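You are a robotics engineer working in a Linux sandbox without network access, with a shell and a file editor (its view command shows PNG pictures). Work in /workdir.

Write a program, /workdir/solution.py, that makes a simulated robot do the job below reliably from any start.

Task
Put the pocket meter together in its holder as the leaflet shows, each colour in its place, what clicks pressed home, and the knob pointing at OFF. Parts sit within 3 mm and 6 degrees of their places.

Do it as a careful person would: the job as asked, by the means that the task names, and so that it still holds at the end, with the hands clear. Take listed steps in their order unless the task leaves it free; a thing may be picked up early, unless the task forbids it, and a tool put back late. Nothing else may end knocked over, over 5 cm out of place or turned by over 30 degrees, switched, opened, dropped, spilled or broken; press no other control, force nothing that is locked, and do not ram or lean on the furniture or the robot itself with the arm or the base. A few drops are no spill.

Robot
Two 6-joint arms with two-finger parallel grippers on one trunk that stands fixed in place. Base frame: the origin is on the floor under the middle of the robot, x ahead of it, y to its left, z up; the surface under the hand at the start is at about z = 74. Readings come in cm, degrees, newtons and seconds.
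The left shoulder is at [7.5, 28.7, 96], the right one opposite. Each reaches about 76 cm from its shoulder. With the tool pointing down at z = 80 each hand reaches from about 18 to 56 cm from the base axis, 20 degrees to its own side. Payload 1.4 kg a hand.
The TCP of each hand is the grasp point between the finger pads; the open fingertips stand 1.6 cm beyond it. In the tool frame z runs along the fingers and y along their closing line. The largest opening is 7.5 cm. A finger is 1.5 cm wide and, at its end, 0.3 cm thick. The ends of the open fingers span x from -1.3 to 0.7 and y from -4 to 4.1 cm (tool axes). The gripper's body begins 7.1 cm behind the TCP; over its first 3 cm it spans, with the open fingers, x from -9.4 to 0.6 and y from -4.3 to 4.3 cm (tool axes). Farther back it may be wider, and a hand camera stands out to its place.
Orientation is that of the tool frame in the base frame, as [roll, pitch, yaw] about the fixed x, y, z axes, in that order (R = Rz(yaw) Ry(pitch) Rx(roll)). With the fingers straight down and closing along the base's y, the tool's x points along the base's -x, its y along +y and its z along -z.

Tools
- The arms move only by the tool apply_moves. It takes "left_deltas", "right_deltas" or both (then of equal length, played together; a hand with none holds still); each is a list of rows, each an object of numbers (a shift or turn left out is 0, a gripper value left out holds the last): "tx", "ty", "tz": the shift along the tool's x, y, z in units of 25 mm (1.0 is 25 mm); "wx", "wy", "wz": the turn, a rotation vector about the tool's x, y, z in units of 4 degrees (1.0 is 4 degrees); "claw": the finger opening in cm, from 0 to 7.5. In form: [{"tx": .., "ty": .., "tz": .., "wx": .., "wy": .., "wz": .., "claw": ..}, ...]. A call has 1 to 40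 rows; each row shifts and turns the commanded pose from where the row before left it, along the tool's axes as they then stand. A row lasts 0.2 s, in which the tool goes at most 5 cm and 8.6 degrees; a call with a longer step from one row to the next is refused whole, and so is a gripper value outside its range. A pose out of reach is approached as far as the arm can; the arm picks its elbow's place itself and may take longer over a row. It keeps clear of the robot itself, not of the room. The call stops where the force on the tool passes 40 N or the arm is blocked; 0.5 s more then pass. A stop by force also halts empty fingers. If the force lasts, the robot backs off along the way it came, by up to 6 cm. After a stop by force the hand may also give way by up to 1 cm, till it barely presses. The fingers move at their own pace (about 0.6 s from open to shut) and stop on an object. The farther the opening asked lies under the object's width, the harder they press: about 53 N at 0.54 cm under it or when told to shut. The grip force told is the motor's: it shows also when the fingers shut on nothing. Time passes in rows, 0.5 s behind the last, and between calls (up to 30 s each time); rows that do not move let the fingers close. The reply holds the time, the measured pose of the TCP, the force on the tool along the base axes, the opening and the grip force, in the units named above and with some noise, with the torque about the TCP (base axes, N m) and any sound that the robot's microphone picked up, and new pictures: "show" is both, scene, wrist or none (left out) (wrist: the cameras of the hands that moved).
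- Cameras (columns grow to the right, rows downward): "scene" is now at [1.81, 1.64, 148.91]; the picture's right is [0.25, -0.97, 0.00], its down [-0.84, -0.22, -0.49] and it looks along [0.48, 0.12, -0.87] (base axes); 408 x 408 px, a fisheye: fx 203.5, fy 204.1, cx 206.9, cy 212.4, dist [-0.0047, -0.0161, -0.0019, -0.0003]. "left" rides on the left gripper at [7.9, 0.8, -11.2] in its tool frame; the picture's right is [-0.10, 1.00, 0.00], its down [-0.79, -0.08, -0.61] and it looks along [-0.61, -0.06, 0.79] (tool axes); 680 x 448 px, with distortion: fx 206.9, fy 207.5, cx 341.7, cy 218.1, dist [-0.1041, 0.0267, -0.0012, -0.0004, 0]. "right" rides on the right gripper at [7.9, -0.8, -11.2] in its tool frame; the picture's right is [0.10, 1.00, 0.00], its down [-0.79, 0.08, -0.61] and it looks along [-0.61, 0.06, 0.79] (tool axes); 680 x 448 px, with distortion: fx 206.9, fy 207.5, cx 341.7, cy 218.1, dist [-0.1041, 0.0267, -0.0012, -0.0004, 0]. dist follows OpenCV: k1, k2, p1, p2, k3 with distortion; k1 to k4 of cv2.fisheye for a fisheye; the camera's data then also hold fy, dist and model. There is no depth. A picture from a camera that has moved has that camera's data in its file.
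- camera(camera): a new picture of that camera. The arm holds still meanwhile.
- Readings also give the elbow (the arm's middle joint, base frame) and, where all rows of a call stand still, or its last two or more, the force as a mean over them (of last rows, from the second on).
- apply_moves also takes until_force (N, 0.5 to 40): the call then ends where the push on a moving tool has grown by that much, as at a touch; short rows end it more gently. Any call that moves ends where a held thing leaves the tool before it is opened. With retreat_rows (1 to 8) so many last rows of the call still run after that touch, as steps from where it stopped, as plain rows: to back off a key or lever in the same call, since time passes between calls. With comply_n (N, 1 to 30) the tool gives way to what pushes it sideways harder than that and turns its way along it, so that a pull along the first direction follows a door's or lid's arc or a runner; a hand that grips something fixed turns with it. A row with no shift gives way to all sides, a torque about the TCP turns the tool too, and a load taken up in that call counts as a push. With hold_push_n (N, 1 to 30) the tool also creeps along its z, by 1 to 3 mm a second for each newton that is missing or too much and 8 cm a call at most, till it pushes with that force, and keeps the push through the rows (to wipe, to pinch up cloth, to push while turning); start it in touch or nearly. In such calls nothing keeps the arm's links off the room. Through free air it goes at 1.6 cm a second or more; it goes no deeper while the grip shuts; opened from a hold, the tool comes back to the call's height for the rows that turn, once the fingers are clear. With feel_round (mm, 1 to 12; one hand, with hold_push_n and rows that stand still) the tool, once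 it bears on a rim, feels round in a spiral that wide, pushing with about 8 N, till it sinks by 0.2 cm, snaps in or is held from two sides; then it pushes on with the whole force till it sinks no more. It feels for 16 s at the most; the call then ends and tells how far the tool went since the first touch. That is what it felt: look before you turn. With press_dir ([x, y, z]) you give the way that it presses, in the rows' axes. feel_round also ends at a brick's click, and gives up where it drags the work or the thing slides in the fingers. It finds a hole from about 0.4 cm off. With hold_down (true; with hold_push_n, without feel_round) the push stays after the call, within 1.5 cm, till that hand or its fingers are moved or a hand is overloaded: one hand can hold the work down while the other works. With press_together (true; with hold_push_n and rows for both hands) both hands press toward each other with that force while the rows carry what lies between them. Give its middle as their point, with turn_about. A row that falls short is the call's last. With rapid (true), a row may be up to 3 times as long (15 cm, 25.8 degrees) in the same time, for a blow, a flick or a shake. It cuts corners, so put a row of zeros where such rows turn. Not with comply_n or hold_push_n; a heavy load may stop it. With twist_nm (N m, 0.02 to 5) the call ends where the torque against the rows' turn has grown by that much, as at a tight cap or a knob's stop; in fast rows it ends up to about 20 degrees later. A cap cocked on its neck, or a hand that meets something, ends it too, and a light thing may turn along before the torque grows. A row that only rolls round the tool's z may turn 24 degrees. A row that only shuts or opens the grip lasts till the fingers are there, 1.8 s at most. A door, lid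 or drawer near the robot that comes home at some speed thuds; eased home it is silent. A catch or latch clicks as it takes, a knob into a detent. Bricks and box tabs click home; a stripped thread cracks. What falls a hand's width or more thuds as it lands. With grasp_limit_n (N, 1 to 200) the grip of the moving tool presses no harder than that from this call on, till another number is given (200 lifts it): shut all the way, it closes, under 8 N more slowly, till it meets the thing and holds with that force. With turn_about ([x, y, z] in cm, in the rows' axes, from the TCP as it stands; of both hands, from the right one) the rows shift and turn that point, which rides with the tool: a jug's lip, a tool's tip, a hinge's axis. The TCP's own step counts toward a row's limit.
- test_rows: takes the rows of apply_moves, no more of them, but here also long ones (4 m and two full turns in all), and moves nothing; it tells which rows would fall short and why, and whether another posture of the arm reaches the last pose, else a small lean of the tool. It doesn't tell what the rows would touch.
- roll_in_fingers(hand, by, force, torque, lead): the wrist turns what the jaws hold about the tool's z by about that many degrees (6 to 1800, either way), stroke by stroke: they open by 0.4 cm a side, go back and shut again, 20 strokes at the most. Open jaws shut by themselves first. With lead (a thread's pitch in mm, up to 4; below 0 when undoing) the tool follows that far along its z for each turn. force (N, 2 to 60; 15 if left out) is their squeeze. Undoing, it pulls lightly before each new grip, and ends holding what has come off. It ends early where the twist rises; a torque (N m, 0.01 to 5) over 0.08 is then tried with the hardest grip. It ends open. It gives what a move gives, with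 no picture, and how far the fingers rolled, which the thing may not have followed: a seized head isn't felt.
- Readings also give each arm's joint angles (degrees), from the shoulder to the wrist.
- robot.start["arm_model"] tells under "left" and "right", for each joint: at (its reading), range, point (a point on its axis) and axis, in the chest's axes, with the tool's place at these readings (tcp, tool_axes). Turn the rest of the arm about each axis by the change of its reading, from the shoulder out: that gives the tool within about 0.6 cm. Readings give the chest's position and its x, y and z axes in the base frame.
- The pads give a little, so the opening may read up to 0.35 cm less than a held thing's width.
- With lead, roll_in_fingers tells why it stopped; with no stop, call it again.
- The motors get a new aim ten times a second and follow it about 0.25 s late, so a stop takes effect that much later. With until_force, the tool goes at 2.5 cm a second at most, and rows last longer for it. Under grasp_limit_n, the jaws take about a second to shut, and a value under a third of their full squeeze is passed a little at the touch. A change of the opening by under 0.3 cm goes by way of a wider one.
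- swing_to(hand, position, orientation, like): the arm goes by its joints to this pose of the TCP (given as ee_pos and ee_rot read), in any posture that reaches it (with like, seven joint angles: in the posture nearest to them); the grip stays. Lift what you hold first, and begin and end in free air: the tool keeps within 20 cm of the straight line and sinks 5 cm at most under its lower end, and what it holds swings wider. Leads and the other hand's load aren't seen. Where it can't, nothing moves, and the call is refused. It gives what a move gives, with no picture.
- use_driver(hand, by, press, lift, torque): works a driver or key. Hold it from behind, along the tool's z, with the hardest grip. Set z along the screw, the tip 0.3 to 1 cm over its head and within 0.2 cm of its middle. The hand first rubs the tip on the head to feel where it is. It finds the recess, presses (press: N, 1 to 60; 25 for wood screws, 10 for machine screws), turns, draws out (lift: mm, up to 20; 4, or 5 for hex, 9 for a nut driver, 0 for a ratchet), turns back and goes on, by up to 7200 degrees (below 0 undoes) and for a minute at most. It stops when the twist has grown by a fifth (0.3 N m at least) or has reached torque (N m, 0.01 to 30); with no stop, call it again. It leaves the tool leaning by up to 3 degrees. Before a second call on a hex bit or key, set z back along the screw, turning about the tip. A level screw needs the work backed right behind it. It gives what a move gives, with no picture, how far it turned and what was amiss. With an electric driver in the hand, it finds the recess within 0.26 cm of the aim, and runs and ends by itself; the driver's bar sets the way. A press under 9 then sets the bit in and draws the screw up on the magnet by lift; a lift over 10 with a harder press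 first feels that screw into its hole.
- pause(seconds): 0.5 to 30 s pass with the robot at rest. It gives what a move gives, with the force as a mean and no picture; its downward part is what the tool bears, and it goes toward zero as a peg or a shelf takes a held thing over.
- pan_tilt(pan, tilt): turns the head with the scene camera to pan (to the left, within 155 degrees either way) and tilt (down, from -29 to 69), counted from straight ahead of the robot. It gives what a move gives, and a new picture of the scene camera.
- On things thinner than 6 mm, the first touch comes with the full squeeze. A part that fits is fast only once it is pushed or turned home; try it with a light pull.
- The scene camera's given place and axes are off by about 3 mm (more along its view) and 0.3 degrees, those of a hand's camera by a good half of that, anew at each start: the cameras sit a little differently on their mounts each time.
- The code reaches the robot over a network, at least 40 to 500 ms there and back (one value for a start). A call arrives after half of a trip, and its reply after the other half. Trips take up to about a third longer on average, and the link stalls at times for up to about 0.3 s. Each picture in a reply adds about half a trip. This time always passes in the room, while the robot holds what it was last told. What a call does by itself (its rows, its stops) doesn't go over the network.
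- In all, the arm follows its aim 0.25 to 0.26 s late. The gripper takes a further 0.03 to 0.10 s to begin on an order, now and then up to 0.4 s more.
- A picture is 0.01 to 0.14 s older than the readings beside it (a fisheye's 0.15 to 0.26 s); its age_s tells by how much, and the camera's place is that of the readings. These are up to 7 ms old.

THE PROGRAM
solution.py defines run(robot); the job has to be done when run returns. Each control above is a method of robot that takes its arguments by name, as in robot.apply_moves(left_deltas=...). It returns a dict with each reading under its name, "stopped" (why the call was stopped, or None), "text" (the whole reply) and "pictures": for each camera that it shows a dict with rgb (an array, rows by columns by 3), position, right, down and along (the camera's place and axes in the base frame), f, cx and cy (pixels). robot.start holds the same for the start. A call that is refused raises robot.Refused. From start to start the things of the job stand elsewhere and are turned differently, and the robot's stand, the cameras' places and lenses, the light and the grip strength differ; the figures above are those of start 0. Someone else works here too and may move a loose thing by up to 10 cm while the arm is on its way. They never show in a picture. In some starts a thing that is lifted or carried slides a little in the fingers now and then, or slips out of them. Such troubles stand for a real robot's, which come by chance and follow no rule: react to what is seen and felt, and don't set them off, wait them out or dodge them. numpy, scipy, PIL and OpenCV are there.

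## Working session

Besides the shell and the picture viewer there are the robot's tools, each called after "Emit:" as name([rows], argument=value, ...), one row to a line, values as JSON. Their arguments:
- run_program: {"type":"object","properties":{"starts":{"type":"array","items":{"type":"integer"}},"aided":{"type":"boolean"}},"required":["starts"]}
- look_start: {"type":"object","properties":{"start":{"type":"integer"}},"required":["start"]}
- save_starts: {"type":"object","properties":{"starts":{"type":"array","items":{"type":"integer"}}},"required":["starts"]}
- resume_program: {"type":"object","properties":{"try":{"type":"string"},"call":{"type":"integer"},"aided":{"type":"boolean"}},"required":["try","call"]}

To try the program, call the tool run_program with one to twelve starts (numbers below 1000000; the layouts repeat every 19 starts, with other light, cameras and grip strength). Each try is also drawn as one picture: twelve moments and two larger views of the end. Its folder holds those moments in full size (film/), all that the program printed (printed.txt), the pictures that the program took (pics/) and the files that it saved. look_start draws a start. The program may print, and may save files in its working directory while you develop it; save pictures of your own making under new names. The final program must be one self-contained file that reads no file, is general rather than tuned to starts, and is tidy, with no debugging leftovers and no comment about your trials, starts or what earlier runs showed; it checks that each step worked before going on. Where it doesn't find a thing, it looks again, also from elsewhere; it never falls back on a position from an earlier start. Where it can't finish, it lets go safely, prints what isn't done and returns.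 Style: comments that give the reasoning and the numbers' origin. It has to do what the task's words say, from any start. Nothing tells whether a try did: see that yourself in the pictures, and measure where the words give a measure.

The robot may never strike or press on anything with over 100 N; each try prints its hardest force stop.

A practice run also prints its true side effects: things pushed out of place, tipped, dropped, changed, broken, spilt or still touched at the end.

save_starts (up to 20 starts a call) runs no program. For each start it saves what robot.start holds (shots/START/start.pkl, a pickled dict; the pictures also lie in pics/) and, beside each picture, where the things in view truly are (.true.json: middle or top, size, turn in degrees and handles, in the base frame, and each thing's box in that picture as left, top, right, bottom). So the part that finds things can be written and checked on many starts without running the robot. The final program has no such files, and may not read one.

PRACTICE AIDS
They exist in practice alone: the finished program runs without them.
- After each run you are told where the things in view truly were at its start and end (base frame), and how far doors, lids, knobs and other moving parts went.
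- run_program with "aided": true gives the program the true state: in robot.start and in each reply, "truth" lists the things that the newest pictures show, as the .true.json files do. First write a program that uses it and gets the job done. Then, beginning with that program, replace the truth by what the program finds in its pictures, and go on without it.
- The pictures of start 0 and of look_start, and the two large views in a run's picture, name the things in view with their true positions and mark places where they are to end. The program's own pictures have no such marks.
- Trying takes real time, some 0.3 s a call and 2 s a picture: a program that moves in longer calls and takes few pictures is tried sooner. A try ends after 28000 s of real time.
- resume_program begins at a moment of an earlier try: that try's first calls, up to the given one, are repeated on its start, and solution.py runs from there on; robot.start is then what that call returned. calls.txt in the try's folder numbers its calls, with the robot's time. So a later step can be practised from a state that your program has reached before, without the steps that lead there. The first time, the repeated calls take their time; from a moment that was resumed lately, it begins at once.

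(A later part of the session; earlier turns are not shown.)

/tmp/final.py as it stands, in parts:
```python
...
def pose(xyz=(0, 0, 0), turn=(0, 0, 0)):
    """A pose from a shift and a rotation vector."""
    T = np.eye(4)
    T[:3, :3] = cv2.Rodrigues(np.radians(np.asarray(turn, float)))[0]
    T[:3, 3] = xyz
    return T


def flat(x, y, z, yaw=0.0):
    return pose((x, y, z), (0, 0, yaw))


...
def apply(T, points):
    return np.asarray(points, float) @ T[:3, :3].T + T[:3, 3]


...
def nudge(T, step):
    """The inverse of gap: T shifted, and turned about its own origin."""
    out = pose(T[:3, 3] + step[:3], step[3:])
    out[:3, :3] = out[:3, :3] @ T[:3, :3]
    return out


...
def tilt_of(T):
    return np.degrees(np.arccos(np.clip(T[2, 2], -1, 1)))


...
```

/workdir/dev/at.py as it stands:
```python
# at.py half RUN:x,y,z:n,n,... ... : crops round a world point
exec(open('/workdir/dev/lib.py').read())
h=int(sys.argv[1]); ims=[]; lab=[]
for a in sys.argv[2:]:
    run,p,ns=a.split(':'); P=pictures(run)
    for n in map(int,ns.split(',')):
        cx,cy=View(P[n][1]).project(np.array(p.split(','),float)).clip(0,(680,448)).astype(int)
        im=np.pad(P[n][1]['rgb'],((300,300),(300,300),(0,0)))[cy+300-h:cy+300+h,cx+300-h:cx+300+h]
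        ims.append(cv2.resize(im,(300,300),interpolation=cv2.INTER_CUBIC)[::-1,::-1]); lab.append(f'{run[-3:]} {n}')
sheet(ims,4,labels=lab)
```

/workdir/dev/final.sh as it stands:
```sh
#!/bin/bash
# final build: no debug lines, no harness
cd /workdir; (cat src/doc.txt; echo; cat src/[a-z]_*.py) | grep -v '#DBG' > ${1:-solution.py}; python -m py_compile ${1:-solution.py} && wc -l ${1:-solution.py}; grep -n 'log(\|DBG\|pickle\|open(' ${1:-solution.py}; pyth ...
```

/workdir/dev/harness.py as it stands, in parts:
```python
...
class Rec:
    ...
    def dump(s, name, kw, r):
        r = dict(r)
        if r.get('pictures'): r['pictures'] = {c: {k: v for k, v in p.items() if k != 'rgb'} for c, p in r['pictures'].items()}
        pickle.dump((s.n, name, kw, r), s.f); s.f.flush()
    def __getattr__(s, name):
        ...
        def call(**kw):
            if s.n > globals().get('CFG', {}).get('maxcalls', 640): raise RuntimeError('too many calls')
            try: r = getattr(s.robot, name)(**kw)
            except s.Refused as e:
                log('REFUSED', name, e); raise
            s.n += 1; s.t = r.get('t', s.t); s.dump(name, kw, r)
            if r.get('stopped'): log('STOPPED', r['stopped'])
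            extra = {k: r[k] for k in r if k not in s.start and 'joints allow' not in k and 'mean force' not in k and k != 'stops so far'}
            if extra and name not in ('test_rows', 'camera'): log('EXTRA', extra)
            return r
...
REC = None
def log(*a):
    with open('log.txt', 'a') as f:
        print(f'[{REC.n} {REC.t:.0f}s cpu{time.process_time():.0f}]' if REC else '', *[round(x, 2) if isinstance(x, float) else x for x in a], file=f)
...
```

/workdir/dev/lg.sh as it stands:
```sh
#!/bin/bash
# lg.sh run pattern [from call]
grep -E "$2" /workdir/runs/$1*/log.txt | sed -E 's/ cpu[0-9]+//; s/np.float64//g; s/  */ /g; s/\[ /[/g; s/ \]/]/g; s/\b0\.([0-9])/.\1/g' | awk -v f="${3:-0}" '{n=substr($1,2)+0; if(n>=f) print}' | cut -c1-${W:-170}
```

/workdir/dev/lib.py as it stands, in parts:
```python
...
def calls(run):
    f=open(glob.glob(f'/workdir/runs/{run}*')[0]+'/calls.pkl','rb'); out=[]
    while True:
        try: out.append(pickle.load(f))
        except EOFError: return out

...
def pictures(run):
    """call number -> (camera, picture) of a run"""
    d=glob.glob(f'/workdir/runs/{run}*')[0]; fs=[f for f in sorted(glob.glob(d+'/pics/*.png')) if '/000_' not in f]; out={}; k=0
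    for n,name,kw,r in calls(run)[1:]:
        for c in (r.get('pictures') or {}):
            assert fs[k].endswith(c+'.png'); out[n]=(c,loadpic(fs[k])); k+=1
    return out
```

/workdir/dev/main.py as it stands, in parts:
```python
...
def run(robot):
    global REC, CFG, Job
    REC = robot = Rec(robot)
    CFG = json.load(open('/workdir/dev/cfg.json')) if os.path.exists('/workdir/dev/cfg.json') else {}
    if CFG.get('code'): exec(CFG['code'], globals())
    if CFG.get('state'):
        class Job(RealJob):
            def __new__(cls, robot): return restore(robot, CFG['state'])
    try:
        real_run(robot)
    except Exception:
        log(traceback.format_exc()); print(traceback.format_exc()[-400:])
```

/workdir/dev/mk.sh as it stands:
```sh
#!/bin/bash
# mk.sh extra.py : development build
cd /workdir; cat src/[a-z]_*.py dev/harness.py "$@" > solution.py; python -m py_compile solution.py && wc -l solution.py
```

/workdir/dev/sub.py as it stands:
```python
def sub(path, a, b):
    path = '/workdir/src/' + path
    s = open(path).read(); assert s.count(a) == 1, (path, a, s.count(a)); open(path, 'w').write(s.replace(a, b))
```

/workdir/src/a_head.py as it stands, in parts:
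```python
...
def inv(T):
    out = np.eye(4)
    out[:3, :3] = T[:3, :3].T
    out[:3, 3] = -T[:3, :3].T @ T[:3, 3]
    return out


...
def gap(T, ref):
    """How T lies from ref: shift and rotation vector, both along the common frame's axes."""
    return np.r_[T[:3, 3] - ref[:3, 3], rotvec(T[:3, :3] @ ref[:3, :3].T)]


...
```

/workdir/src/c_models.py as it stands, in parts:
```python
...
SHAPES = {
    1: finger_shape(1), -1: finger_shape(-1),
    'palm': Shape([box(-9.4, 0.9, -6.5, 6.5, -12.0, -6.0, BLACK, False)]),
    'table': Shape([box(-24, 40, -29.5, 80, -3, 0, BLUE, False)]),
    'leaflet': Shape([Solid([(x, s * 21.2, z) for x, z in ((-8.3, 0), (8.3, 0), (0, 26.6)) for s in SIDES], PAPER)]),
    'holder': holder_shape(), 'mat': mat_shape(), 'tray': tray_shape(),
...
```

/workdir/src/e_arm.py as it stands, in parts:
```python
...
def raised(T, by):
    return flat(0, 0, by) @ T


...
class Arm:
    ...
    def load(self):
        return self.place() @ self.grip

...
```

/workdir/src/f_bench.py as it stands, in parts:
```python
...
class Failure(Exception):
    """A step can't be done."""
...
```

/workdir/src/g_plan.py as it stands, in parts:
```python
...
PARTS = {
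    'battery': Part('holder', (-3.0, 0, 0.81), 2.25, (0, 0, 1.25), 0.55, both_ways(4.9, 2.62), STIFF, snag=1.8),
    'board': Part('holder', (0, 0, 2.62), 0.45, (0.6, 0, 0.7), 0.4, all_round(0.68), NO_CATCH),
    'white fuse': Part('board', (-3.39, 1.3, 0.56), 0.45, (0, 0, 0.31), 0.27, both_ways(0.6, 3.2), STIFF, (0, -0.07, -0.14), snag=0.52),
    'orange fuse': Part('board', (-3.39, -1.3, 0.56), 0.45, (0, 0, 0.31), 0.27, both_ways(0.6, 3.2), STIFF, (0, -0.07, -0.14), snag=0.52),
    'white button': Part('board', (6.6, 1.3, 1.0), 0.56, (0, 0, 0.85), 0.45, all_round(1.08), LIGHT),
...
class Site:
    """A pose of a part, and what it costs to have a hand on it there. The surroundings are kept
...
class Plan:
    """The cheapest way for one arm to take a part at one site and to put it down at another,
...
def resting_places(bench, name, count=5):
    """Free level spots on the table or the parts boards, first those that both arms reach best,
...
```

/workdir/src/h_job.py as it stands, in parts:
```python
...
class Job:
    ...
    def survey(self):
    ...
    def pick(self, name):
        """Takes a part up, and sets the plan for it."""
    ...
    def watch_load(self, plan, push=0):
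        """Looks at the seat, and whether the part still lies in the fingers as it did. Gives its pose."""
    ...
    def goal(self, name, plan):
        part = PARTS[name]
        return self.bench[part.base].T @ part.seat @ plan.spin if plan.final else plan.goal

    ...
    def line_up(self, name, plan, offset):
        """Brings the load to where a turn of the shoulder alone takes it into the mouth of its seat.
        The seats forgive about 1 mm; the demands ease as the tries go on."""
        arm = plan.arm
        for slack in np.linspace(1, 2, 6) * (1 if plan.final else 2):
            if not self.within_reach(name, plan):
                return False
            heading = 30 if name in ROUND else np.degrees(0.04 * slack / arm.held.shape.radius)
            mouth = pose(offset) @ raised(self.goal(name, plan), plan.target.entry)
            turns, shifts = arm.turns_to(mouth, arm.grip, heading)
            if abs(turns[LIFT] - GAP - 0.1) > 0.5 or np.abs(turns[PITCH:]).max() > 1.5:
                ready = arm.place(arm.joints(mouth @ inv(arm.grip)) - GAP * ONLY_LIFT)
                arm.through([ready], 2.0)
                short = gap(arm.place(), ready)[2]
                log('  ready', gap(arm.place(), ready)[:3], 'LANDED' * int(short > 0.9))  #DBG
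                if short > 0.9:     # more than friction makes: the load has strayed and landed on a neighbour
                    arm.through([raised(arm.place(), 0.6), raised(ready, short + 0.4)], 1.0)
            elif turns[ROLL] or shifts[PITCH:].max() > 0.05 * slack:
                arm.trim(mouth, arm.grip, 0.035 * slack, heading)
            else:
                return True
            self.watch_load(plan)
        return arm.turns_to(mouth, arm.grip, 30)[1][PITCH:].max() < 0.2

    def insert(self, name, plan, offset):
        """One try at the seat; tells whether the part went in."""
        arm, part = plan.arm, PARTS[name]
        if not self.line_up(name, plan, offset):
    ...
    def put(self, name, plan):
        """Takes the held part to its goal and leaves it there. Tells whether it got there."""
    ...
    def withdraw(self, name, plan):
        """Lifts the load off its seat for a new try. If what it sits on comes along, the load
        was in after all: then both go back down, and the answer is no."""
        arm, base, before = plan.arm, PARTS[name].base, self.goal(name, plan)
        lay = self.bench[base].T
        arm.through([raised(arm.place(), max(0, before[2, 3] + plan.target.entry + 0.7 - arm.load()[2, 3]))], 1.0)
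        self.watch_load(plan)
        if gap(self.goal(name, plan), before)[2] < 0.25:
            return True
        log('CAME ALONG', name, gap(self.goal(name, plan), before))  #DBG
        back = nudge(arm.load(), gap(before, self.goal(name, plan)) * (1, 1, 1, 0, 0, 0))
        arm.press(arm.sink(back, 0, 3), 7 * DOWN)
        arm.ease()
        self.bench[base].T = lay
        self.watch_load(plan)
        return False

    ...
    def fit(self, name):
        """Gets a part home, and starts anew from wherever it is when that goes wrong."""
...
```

```bash
cd /workdir && grep -n "snapped" src/e_arm.py; grep -n "def sink" -A48 src/e_arm.py; sed -n 410,428p runs/047_start377/log.txt | cut -c1-200; for f in runs/04[3-8]*/log.txt; do grep -A3 -H "  in " $f | grep -A3 "False$" | grep "heard" | cut -c1-90; done | wc -l
```

```text
97:        self.snapped = False            # whether the last thing heard was a part clicking home
134:            self.snapped = sound == 'snap'
296:    def sink(self, T, entry, force):
297-        """Lowers the load to T and pushes lightly. Till the load is past `entry` the shoulder turns alone,
298-        which can't scatter it sideways; then the wrist keeps its way straight. Gives the angles at T."""
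299-        q = self.angles
300-        J = slopes(lambda q: self.place(q) @ self.grip, q)[:3]
301-        inside = q + ONLY_LIFT * (T[2, 3] + max(entry - 0.15, 0) - self.load()[2, 3]) / J[2, LIFT]
302-        home = inside.copy()
303-        home[[LIFT, PITCH]] += np.linalg.lstsq(J[:, [LIFT, PITCH]], gap(T, self.place(inside) @ self.grip)[:3], rcond=None)[0]
304-        stops = [q, inside, home, home + self.push(home, force * DOWN) * ONLY_LIFT]
305-        self.follow([q for a, b in zip(stops, stops[1:]) for q in np.linspace(a, b, int(abs(b - a)[LIFT] / 0.3) + 2)[1:]], False)
306-        return home
307-
308-    def press(self, about, force):
309-        push, start = self.push(about, force), inverse(self.sign, self.aim)
310-        end = about + self.sag + push + np.clip(push / 0.1, -1, 1) * self.friction()
311-        with contextlib.suppress(Interrupted):      # the jolt of a part that shoots home may stop the call
312-            self.send(list(np.linspace(start, end, 5)[1:]) + [end] * 2)
313-
314-    def ease(self):
315-        """Takes a push off but for what friction holds, some 4 N: the least pull would undo a click."""
316-        self.send([self.angles + self.sag])
317-
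318-    def claw(self, width, **options):
319-        self.send([], width, **options)
[235 453s cpu42]    trim [ 0.    0.55  0.   -0.12 -0.06  0.  ] [0.   0.41 0.   0.06 0.02 0.  ]
[236 455s cpu42]     follow left 3 step [ 0.    0.    0.   -0.12  0.    0.  ] miss [ 0.   -0.02  0.04 -0.17 -0.02  0.01] sag [-0.04 -0.13 -0.28  0.17  0.02  0.  ] drag [ 0.08  0.11 -0.27 -0.31 -0.03 -
[236 455s cpu42]    trim [ 0.    0.55  0.   -0.13 -0.08  0.  ] [0.   0.41 0.   0.06 0.03 0.  ]
[237 457s cpu42]     follow left 3 step [ 0.    0.    0.   -0.13  0.    0.  ] miss [ 0.    0.01  0.01 -0.13  0.02 -0.  ] sag [-0.04 -0.13 -0.28  0.13  0.02  0.  ] drag [ 0.08  0.11 -0.27 -0.29 -0.03 -
[237 457s cpu42]    trim [ 0.    0.57  0.   -0.12 -0.06  0.  ] [0.   0.42 0.   0.06 0.02 0.  ]
[238 457s cpu42] look left doubt 1.23 score 0.89 off [ 0.01 -0.01 -0.01 -0.03  0.02  0.01] {}
[238 457s cpu42]   load 0.46 [-0.   -0.   -0.   -0.02 -0.01  0.07] 0.53 [-0.   -0.   -0.07 -0.23 -0.71 -1.36] 
[239 460s cpu42]     follow left 11 step [ 0.    2.35  0.   -0.7   0.    0.  ] miss [ 0.    1.27  0.17 -0.79  0.    0.  ] sag [-0.04 -0.13 -0.28  0.07  0.02  0.  ] drag [ 0.08  0.11 -0.27 -0.25 -0.03 
[239 460s cpu42]   in [-0.1   0.09  0.36  0.13  0.29 -0.33] [-2.9, 2.2, 7.1] 2.78 False
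[240 462s cpu42] EXTRA {'heard': 'snap'}
[240 462s cpu42]     follow left 4 step [ 0.   -0.95 -0.85  1.79  0.    0.  ] miss [ 0.   -0.96 -0.34  1.15  0.29 -0.01] sag [-0.04 -0.13 -0.28  0.07  0.02  0.  ] drag [ 0.08  0.11 -0.27 -0.25 -0.03 -
[241 462s cpu43] look left doubt 1.24 score 0.35 off [-0.07  0.14 -0.18 -0.36  0.11  0.43] {'holder': (0.2, 183), 'tray': (0.32, 64), 'board': (0.1, 20), 'white button': (0.52, 54), 'black button': (0
[241 462s cpu43] look left doubt 1.24 score 0.35 off [-0.06  0.12 -0.22 -0.36  0.1   0.42] {'holder': (0.22, 177), 'mat': (0.54, 107), 'tray': (0.31, 64), 'board': (0.04, 22), 'white button': (0.54, 5
[242 465s cpu43]     follow left 3 step [ 0.   -1.03  0.   -0.51  0.37  0.36] miss [ 0.   -0.94 -0.01 -0.21  0.26  0.16] sag [-0.04 -0.29 -0.35  0.23  0.02  0.  ] drag [ 0.08  0.21 -0.23 -0.15 -0.03 -
[242 465s cpu43]   ready [-0.12  0.03 -0.51] 
[243 465s cpu43] look left doubt 1.65 score 0.32 off [-0.04  0.01 -0.04 -0.06  0.03 -0.09] {'board': (0.06, 22), 'white button': (0.03, 56), 'black button': (0.03, 33), 'front shell': (0.07, 412)}
[243 465s cpu44] look left doubt 1.65 score 0.54 off [-0.03  0.   -0.61 -0.13 -0.17  0.46] {'holder': (0.22, 178), 'mat': (0.35, 107), 'white button': (0.48, 57), 'black button': (0.23, 36)}
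[243 465s cpu44] support mat 0.35 107 0.45 92 [0.73 0.59 0.15] 
[243 465s cpu44] review seated white button 0.48 0.76 [ 0.05  0.04  0.13 -1.54 -0.3  -0.  ]
71
```

```bash
cd /workdir && export OMP_NUM_THREADS=1 && python - <<'EOF'
exec(open('/workdir/dev/lib.py').read())
print([n for n in pictures('047_start377') if 236<n<266])
for n,nm,k,r in calls('047_start377')[238:246]:
    print(n,nm,{a:(len(b) if isinstance(b,list) else b) for a,b in k.items()},r['t'],r['left_ee_pos'],r['left_contact_force'],r.get('heard'))
EOF
python dev/at.py 80 047_start377:39,8.2,78:241,243,259,264,281,343,397 && echo ok
```

```text
[238, 241, 243, 245, 247, 249, 256, 259, 264]
okTraceback (most recent call last):
  File "<stdin>", line 4, in <module>
KeyError: 't'
```

View /tmp/a.png

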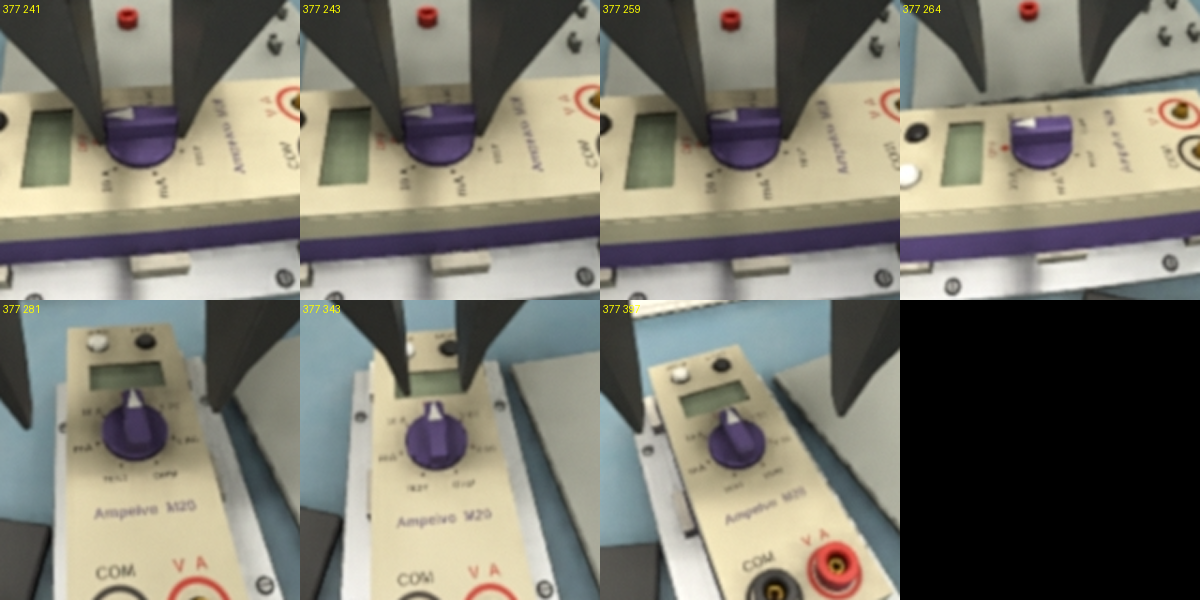

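```bash
cd /workdir && export OMP_NUM_THREADS=1 OPENBLAS_NUM_THREADS=1 && python - <<'EOF'
exec(open('dev/sub.py').read())
sub('h_job.py','''        """Lifts the load off its seat for a new try. If what it sits on comes along, the load
        was in after all: then both go back down, and the answer is no."""
        arm, base, before = plan.arm, PARTS[name].base, self.goal(name, plan)
        lay = self.bench[base].T
''','''        """Lifts the load off its seat for a new try. If it clicks just then, or what it sits on comes
        along, the load was in after all: then both go back down, and the answer is no."""
        arm, base, before = plan.arm, PARTS[name].base, self.goal(name, plan)
        lay, back, awaited = self.bench[base].T, before, PARTS[name].catch and not arm.snapped
''')
sub('h_job.py','''        self.watch_load(plan)
        if gap(self.goal(name, plan), before)[2] < 0.25:
            return True
        log('CAME ALONG', name, gap(self.goal(name, plan), before))  #DBG
        back = nudge(arm.load(), gap(before, self.goal(name, plan)) * (1, 1, 1, 0, 0, 0))
''','''        if not (awaited and arm.snapped):
            self.watch_load(plan)
            if gap(self.goal(name, plan), before)[2] < 0.25:
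                return True
            back = nudge(arm.load(), gap(before, self.goal(name, plan)) * (1, 1, 1, 0, 0, 0))
        log('CAME ALONG', name, arm.snapped, gap(self.goal(name, plan), before))  #DBG
''')
import json,glob,re
code='''
def real_run(robot):
    job = Job(robot); job.survey(); real_plan = make_plan
    def over_plan(bench, arms, name, shunned=()):
        lying, shape, part = bench[name].T, SHAPES[name], PARTS[name]
        source = Site(bench, name, lying, 0.7)
        places = [(site, turn) for _, site, turn in resting_places(bench, name, 12) if not site.entry]
        plan, roll = min(((Plan(arms, source, site, (0, turn), sense*roll, [yaw]), roll) for site, turn in places for roll in (81,-81) for yaw, sense in ((90,-1),(270,1))), key=lambda e: e[0].cost)
        rolled = plan.goal @ pose(part.point, roll*flat(0,0,0,90)[:3,1]) @ inv(pose(part.point))
        plan.goal = raised(rolled, plan.goal[2,3] - apply(rolled, shape.points)[:,2].min())
        return plan
    def then(bench, arms, name, shunned=()):
        p = real_plan(bench, arms, name, shunned)
        print(REC.n, 'tilt', round(tilt_of(bench[name].T)), 'score', round(bench[name].score, 2), '->', round(tilt_of(p.goal)), p.final)
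        if p.final: raise Failure('done')
        return p
    globals()['make_plan'] = over_plan
    try:
        job.pick('knob'); job.put('knob', job.plan)
        globals()['make_plan'] = then
        job.restore = lambda name: None
        job.fit('knob')
    except Failure as e: print(e)
'''
json.dump({'code':code,'maxcalls':130},open('dev/cfg.json','w'))
for f in sorted(glob.glob('runs/0[34]*/log.txt')):
    L=open(f).read().split('\n')
    for i,l in enumerate(L):
        m=re.match(r'\[(\d+) .*?\]   in .*False$',l)
        if m:
            nx=[x for x in L[i:i+12] if x.startswith(f'[{int(m[1])+1} ')]
            if any("'snap'" in x for x in nx) and not any('press' in x or 'height' in x for x in nx): print(f,l[:80])
EOF
bash dev/mk.sh dev/main.py
```

```text
runs/047_start377/log.txt [239 460s cpu42]   in [-0.1   0.09  0.36  0.13  0.29 -0.33] [-2.9, 2.2, 7.1] 2.7
2095 solution.py
```

Emit:
run_program(starts=[335,371,377])

```text
start 335: the program ran to its end; ended at 210 s after 99 calls; force stops 0; side effects: none; picture: runs/049_start335/film.png
truly, at the start (base frame, cm): meter board middle [36.8, 20.3, 77.1], turned -102.0 degrees; display block middle [47.9, -8.0, 75.5], turned 99.0 degrees; switch rotor middle [39.6, -2.4, 75.5], turned -83.0 degrees; block battery middle [45.8, -0.8, 75.6], turned 89.0 degrees; white fuse middle [29.8, -6.6, 75.9], turned -83.0 degrees; orange fuse middle [29.3, -2.7, 75.9], turned -83.0 degrees; white button middle [33.0, -16.2, 75.5], turned -150.0 degrees; black button middle [34.7, -8.5, 75.5], turned -177.0 degrees; meter front shell middle [38.6, 28.8, 75.7], turned -102.0 degrees; range knob middle [38.9, -7.7, 75.9], turned 35.0 degrees; black socket collar middle [38.7, -13.2,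 75.3], turned -37.0 degrees; red socket collar middle [42.9, -12.0, 75.3], turned 61.0 degrees; parts board middle [37.7, 24.7, 74.9], turned -102.0 degrees; meter back shell middle [38.5, 8.0, 75.8], turned -90.0 degrees; parts board middle [38.2, -7.6, 75.0], turned -83.0 degrees; folded grey t-shirt middle [36.9, -38.7, 76.9], turned -89.0 degrees
truly, at the end (base frame, cm): meter board middle [36.8, 20.3, 77.1], turned -102.0 degrees; display block middle [47.9, -8.0, 75.5], turned 99.0 degrees; switch rotor middle [39.6, -2.4, 75.5], turned -83.0 degrees; block battery middle [45.8, -0.8, 75.6], turned 89.0 degrees; white fuse middle [29.8, -6.6, 75.9], turned -83.0 degrees; orange fuse middle [29.3, -2.7, 75.9], turned -83.0 degrees; white button middle [33.0, -16.2, 75.5], turned -150.0 degrees; black button middle [34.7, -8.5, 75.5], turned -177.0 degrees; meter front shell middle [38.6, 28.8, 75.7], turned -102.0 degrees; range knob middle [30.5, -10.1, 75.9], turned 89.0 degrees; black socket collar middle [38.7, -13.3, 75.3], turned -37.0 degrees; red socket collar middle [42.9, -12.0, 75.3], turned 61.0 degrees; parts board middle [38.2, -7.6, 75.0], turned -83.0 degrees; meter back shell middle [38.5, 8.0, 75.8], turned -90.0 degrees; folded grey t-shirt middle [37.6, -38.4, 74.9], turned -91.0 degrees; folded grey t-shirt middle [36.9, -38.7, 76.9], turned -89.0 degrees
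34 tilt 179 score 0.81 -> 104 False
56 tilt 132 score 0.83 -> 57 False
77 tilt 30 score 0.86 -> 0 False
99 tilt 0 score 0.81 -> 0 True
done

start 371: the program ran to its end; ended at 265 s after 105 calls; force stops 0; side effects: none; picture: runs/049_start371/film.png
truly, at the start (base frame, cm): meter board middle [50.6, 16.5, 77.1], turned -75.0 degrees; display block middle [60.1, -15.8, 75.5], turned 10.0 degrees; switch rotor middle [52.6, -11.2, 75.5], turned -88.0 degrees; block battery middle [59.8, -9.7, 75.6], turned -43.0 degrees; white fuse middle [42.3, -12.7, 75.9], turned -88.0 degrees; orange fuse middle [42.1, -8.7, 75.9], turned -88.0 degrees; white button middle [49.5, -22.4, 75.5], turned -12.0 degrees; black button middle [43.4, -20.6, 75.5], turned 33.0 degrees; meter front shell middle [48.4, 24.9, 75.7], turned -75.0 degrees; range knob middle [52.3, -16.1, 75.9], turned -11.0 degrees; black socket collar middle [47.0, -6.9, 75.3], turned -67.0 degrees; red socket collar middle [61.0, -20.3, 75.3], turned 139.0 degrees; meter back shell middle [48.5, 3.0, 75.8], turned -90.0 degrees; parts board middle [49.4, 20.9, 74.9], turned -75.0 degrees; parts board middle [50.5, -14.4, 75.0], turned -88.0 degrees; folded grey t-shirt middle [46.9, -43.7, 76.9], turned -89.0 degrees
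truly, at the end (base frame, cm): meter board middle [50.7, 16.6, 77.1], turned -75.0 degrees; display block middle [60.1, -15.8, 75.5], turned 10.0 degrees; switch rotor middle [52.6, -11.2, 75.5], turned -88.0 degrees; block battery middle [59.8, -9.7, 75.6], turned -43.0 degrees; white fuse middle [42.3, -12.7, 75.9], turned -88.0 degrees; orange fuse middle [42.1, -8.7, 75.9], turned -88.0 degrees; white button middle [49.5, -22.4, 75.5], turned -12.0 degrees; black button middle [43.4, -20.6, 75.5], turned 33.0 degrees; meter front shell middle [48.4, 25.0, 75.7], turned -75.0 degrees; range knob middle [37.1, 9.9, 75.1], turned 17.0 degrees; black socket collar middle [47.0, -6.9, 75.3], turned -67.0 degrees; red socket collar middle [61.0, -20.3, 75.3], turned 139.0 degrees; meter back shell middle [48.5, 3.0, 75.8], turned -90.0 degrees; parts board middle [49.5, 20.9, 74.9], turned -75.0 degrees; parts board middle [50.5, -14.4, 75.0], turned -88.0 degrees; folded grey t-shirt middle [46.9, -43.7, 76.9], turned -89.0 degrees
38 tilt 179 score 0.69 -> 179 False
60 tilt 179 score 0.65 -> 104 False
85 tilt 30 score 0.79 -> 0 False
105 tilt 0 score 0.65 -> 0 True
done

start 377: the program ran to its end; ended at 278 s after 131 calls; force stops 0; side effects: none; picture: runs/049_start377/film.png
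truly, at the start (base frame, cm): meter board middle [28.9, 18.8, 77.1], turned -106.0 degrees; display block middle [45.6, -9.5, 75.5], turned 177.0 degrees; switch rotor middle [33.0, -5.1, 75.5], turned 178.0 degrees; block battery middle [43.9, -3.9, 75.6], turned 133.0 degrees; white fuse middle [28.0, -6.7, 75.9], turned -85.0 degrees; orange fuse middle [27.6, -2.7, 75.9], turned -85.0 degrees; white button middle [28.1, -15.3, 75.5], turned -85.0 degrees; black button middle [31.0, -16.0, 75.5], turned 101.0 degrees; meter front shell middle [31.3, 27.1, 75.7], turned -106.0 degrees; range knob middle [37.8, -1.5, 75.9], turned 67.0 degrees; black socket collar middle [32.2, -10.8, 75.3], turned 18.0 degrees; red socket collar middle [38.7, -6.6, 75.3], turned 155.0 degrees; meter back shell middle [38.5, 8.0, 75.8], turned -90.0 degrees; parts board middle [36.3, -7.9, 75.0], turned -85.0 degrees; parts board middle [30.1, 23.1, 74.9], turned -106.0 degrees; folded grey t-shirt middle [36.9, -38.7, 76.9], turned -89.0 degrees
truly, at the end (base frame, cm): meter board middle [28.9, 18.8, 77.1], turned -106.0 degrees; display block middle [45.6, -9.4, 75.5], turned 177.0 degrees; switch rotor middle [33.0, -5.1, 75.5], turned 178.0 degrees; block battery middle [43.9, -3.9, 75.6], turned 133.0 degrees; white fuse middle [27.9, -6.6, 75.9], turned -85.0 degrees; orange fuse middle [27.6, -2.6, 75.9], turned -85.0 degrees; white button middle [28.1, -15.2, 75.5], turned -85.0 degrees; black button middle [31.0, -16.0, 75.5], turned 101.0 degrees; meter front shell middle [31.3, 27.1, 75.7], turned -106.0 degrees; range knob middle [38.8, -13.2, 76.0], turned -143.0 degrees; black socket collar middle [32.2, -10.8, 75.3], turned 18.0 degrees; red socket collar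 middle [38.7, -6.5, 75.3], turned 155.0 degrees; parts board middle [36.3, -7.9, 75.0], turned -85.0 degrees; meter back shell middle [38.5, 8.0, 75.8], turned -90.0 degrees; folded grey t-shirt middle [37.4, -39.1, 74.9], turned -92.0 degrees; folded grey t-shirt middle [36.7, -39.8, 76.9], turned -90.0 degrees
74 tilt 134 score 0.81 -> 59 False
107 tilt 150 score 0.7 -> 75 False
111 tilt 31 score 0.65 -> 0 False
 File "solution.py", line 824, in send
    reply = self.robot.apply_moves(**{self.side + '_deltas': rows[first:first + 40]}, **options)
  File "solution.py", line 2039, in call
    if s.n > globals().get('CFG', {}).get('maxcalls', 640): raise RuntimeError('too many calls')
                                                            ^^^^^^^^^^^^^^^^^^^^^^^^^^^^^^^^^^^^
RuntimeError: too many calls
```

```bash
cd /workdir; echo '{}' > dev/cfg.json; bash dev/final.sh; for s in 335 371 377; do echo == $s; W=150 dev/lg.sh 049_start$s 'PLAN knob|find knob|INTERR|BACK|review knob|  in |shut|STOPP|EXTRA' 13; done
```

```text
1992 solution.py
== 335
[14 35s] PLAN knob False ('right', (6.5), 'yaw', 36, 315, 'lean', 36, 1.0, (0, 0, 0), array([36. , -11.2, 74.8]))
[22 52s] shut 2.74 2.8 21.0
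[29 68s] in [.02 .14 .06 -.02 .06 .07] [-2.6, .5, 2.4] 2.74 False
[32 73s] review knob .08 .11 [.2 -.22 .44 39.77 37.9 -1.74]
[32 73s] find knob merit .51 score .39 120 [37.12 -12.27 77.01] 175.58 179.02 [[.52, .22], [.51, .23], [.51, .21], [.51, .19], [.51, .16]]
[34 83s] find knob merit .62 score .81 109 [37.06 -12.25 77.] 161.47 178.72 [[.62, .37], [.62, .31], [.61, .37], [.61, .35], [.61, .35]]
[34 83s] PLAN knob False ('right', (9.3), 'yaw', 14, 30, 'lean', -24, 1.0, (0, 0, 0), array([36. , -11.2, 74.8]))
[37 92s] review knob .4 .38 [.02 -.01 .05 -.25 .53 .93]
[39 97s] review knob .38 .44 [.01 -.02 .08 -.03 .84 -.92]
[42 104s] shut 2.8 2.8 21.5
[53 124s] in [.09 .08 .05 .8 -.55 .11] [-.6, -.3, 3.7] 2.8 False
[56 128s] review knob .47 .83 [1.53 .92 .01 -54.06 20.47 31.54]
[56 128s] PLAN knob False ('right', (11.3), 'yaw', 8, 30, 'lean', -24, .7, (0, 0, 0), array([35.8, -11.2, 74.8]))
[67 151s] shut 2.74 2.8 20.5
[74 165s] in [-.01 -.09 -.09 .24 .22 -.16] [.0, -.2, 3.0] 2.74 False
[77 169s] review knob .16 .86 [.72 .38 -.74 42.18 -76.33 -.4]
[77 169s] PLAN knob False ('right', (.7), 'yaw', 28, 90, 'lean', 8, 1.0, (0, 0, 0), array([31. , -9.5, 74.8]))
[87 190s] shut 2.75 2.8 20.9
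[96 206s] in [-.04 -.12 -.08 -.23 .33 -.15] [-1.5, -2.1, 4.4] 2.69 False
== 371
[16 44s] PLAN knob False ('right', (9.0), 'yaw', 349, 105, 'lean', 41, 1.0, (0, 0, 0), array([36.2, -10. , 74.]))
[24 62s] shut 2.74 2.8 22.9
[33 84s] in [-.1 -.03 -.13 -.12 .3 -.09] [-1.2, -2.3, 2.7] 2.76 False
[36 88s] review knob .03 .02 [-.08 .22 .45 -52.25 -14.17 .28]
[36 88s] find knob merit .16 score .06 131 [35.8 -8.57 74.] -30.36 .0 [[.16, .06], [.16, .02], [.16, .04], [.16, .01], [.16, .04]]
[38 100s] find knob merit .22 score .69 111 [35.78 -8.48 76.19] 31.12 178.7 [[.22, .3], [.22, .3], [.22, .32], [.22, .34], [.22, .31]]
[38 100s] PLAN knob False ('right', (.9), 'yaw', 22, 105, 'lean', 8, 1.0, (0, 0, 0), array([32.2, -2.2, 74.]))
[50 132s] shut 2.78 2.8 22.8
[57 148s] in [-.03 -.06 -.13 -.05 .3 .34] [-1.4, -1.4, 1.8] 2.78 False
[60 152s] PLAN knob False ('left', (6.1), 'yaw', 285, 30, 'lean', 36, 1.0, (0, 0, 0), array([32. , 7.2, 74.]))
[69 183s] shut 2.78 2.8 22.7
[82 212s] in [-.15 -.11 .54 -.07 .35 .01] [-4.9, .6, 7.0] 2.78 False
[85 218s] review knob .03 .02 [.01 -0. -.41 -5.79 11.31 -.01]
[85 218s] find knob merit .18 score .79 176 [34.31 8.36 74.13] -149.21 30.36 [[.19, .44], [.18, .41], [.18, .44], [.18, .42], [.18, .47]]
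[85 218s] PLAN knob False ('left', (1.4), 'yaw', 31, 285, 'lean', 16, 1.0, (0, 0, 0), array([37.5, 10. , 74.]))
[93 240s] shut .81 .9 44.3
[102 260s] in [-.04 .13 -.14 -.09 .5 .03] [-1.6, .9, 3.2] .8 False
== 377
[14 34s] find knob merit .75 score .84 125 [38.27 -1.24 74.8] 156.86 .06 [[.75, .84], [.71, .64], [.64, .55], [.6, .75], [.56, .45]]
[16 40s] PLAN knob False ('right', (7.3), 'yaw', 67, 315, 'lean', 36, 1.0, (0, 0, 0), array([35.5, -13.5, 74.8]))
[24 59s] shut 2.72 2.8 23.2
[71 134s] in [.38 .19 .58 .05 -.19 -.52] [-1.0, 2.3, 11.2] 2.72 False
[74 138s] review knob .12 .81 [1.53 -.85 .38 38.74 36.39 -6.44]
[74 138s] PLAN knob False ('right', (15.6), 'yaw', 131, 315, 'lean', 30, .7, (0, 0, 0), array([35.5, -13.5, 74.8]))
[80 158s] review knob .46 .49 [-.06 .08 -.04 -.25 1.35 .13]
[92 180s] shut 2.77 2.8 23.7
[104 206s] in [-.16 .16 0. 1.32 1.22 -1.21] [-1.4, -.2, 3.9] 2.77 False
[107 211s] review knob .08 .7 [.47 -1. .73 -72.52 -54.99 -11.82]
[107 211s] PLAN knob False ('left', (7.5), 'yaw', 299, 60, 'lean', 36, .7, (0, 0, 0), array([41.8, 16. , 74.]))
[111 229s] review knob .26 .65 [-.43 .65 -1.62 -142.9 -106.12 -9.7]
[111 229s] PLAN knob False ('right', (1.2), 'yaw', 316, 35, 'lean', 16, 1.0, (0, 0, 0), array([39.3, -13. , 74.9]))
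[121 259s] shut 2.73 2.8 24.7
[130 277s] in [.07 .07 -.12 -.06 .45 .46] [-1.9, .2, 3.3] 2.73 False
```

```bash
cd /workdir && cp -r src old/src049 && cp solution.py old/final049.py && grep -n -i -E "DBG|log\(|open\(|pickle|truth|trial|earlier run|start [0-9]" solution.py; python -m pyflakes solution.py 2>&1 | head; sed -n 1,40p solution.py; awk 'length>140' solution.py | wc -l
```

```text
python3.13: No module named pyflakes
"""Puts the pocket meter together in its holder.

Every thing on the table has a small model of convex solids. The scene camera finds the holder and
the parts boards; the hand cameras find the parts, by matching the models' colours and edges. Each
such picture also shows where the hand truly is, which the motors' readings miss by several degrees.

Part by part, in the leaflet's order, the program chooses an arm and a grip that suit both the place
where the part lies and its seat, takes the part, measures it in the fingers, lines it up, lowers it
and presses until it clicks. When a step fails, it starts anew from wherever the part then is.
"""

import contextlib
import copy
import itertools
import re

import cv2
import numpy as np
from scipy.linalg import block_diag
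from scipy.ndimage import gaussian_filter1d
from scipy.spatial import ConvexHull
from scipy.spatial.transform import Rotation


# ---------------------------------------------------------------- poses (4 x 4; cm and degrees)

def pose(xyz=(0, 0, 0), turn=(0, 0, 0)):
    """A pose from a shift and a rotation vector."""
    T = np.eye(4)
    T[:3, :3] = cv2.Rodrigues(np.radians(np.asarray(turn, float)))[0]
    T[:3, 3] = xyz
    return T


def flat(x, y, z, yaw=0.0):
    return pose((x, y, z), (0, 0, yaw))


def inv(T):
    out = np.eye(4)
1
```

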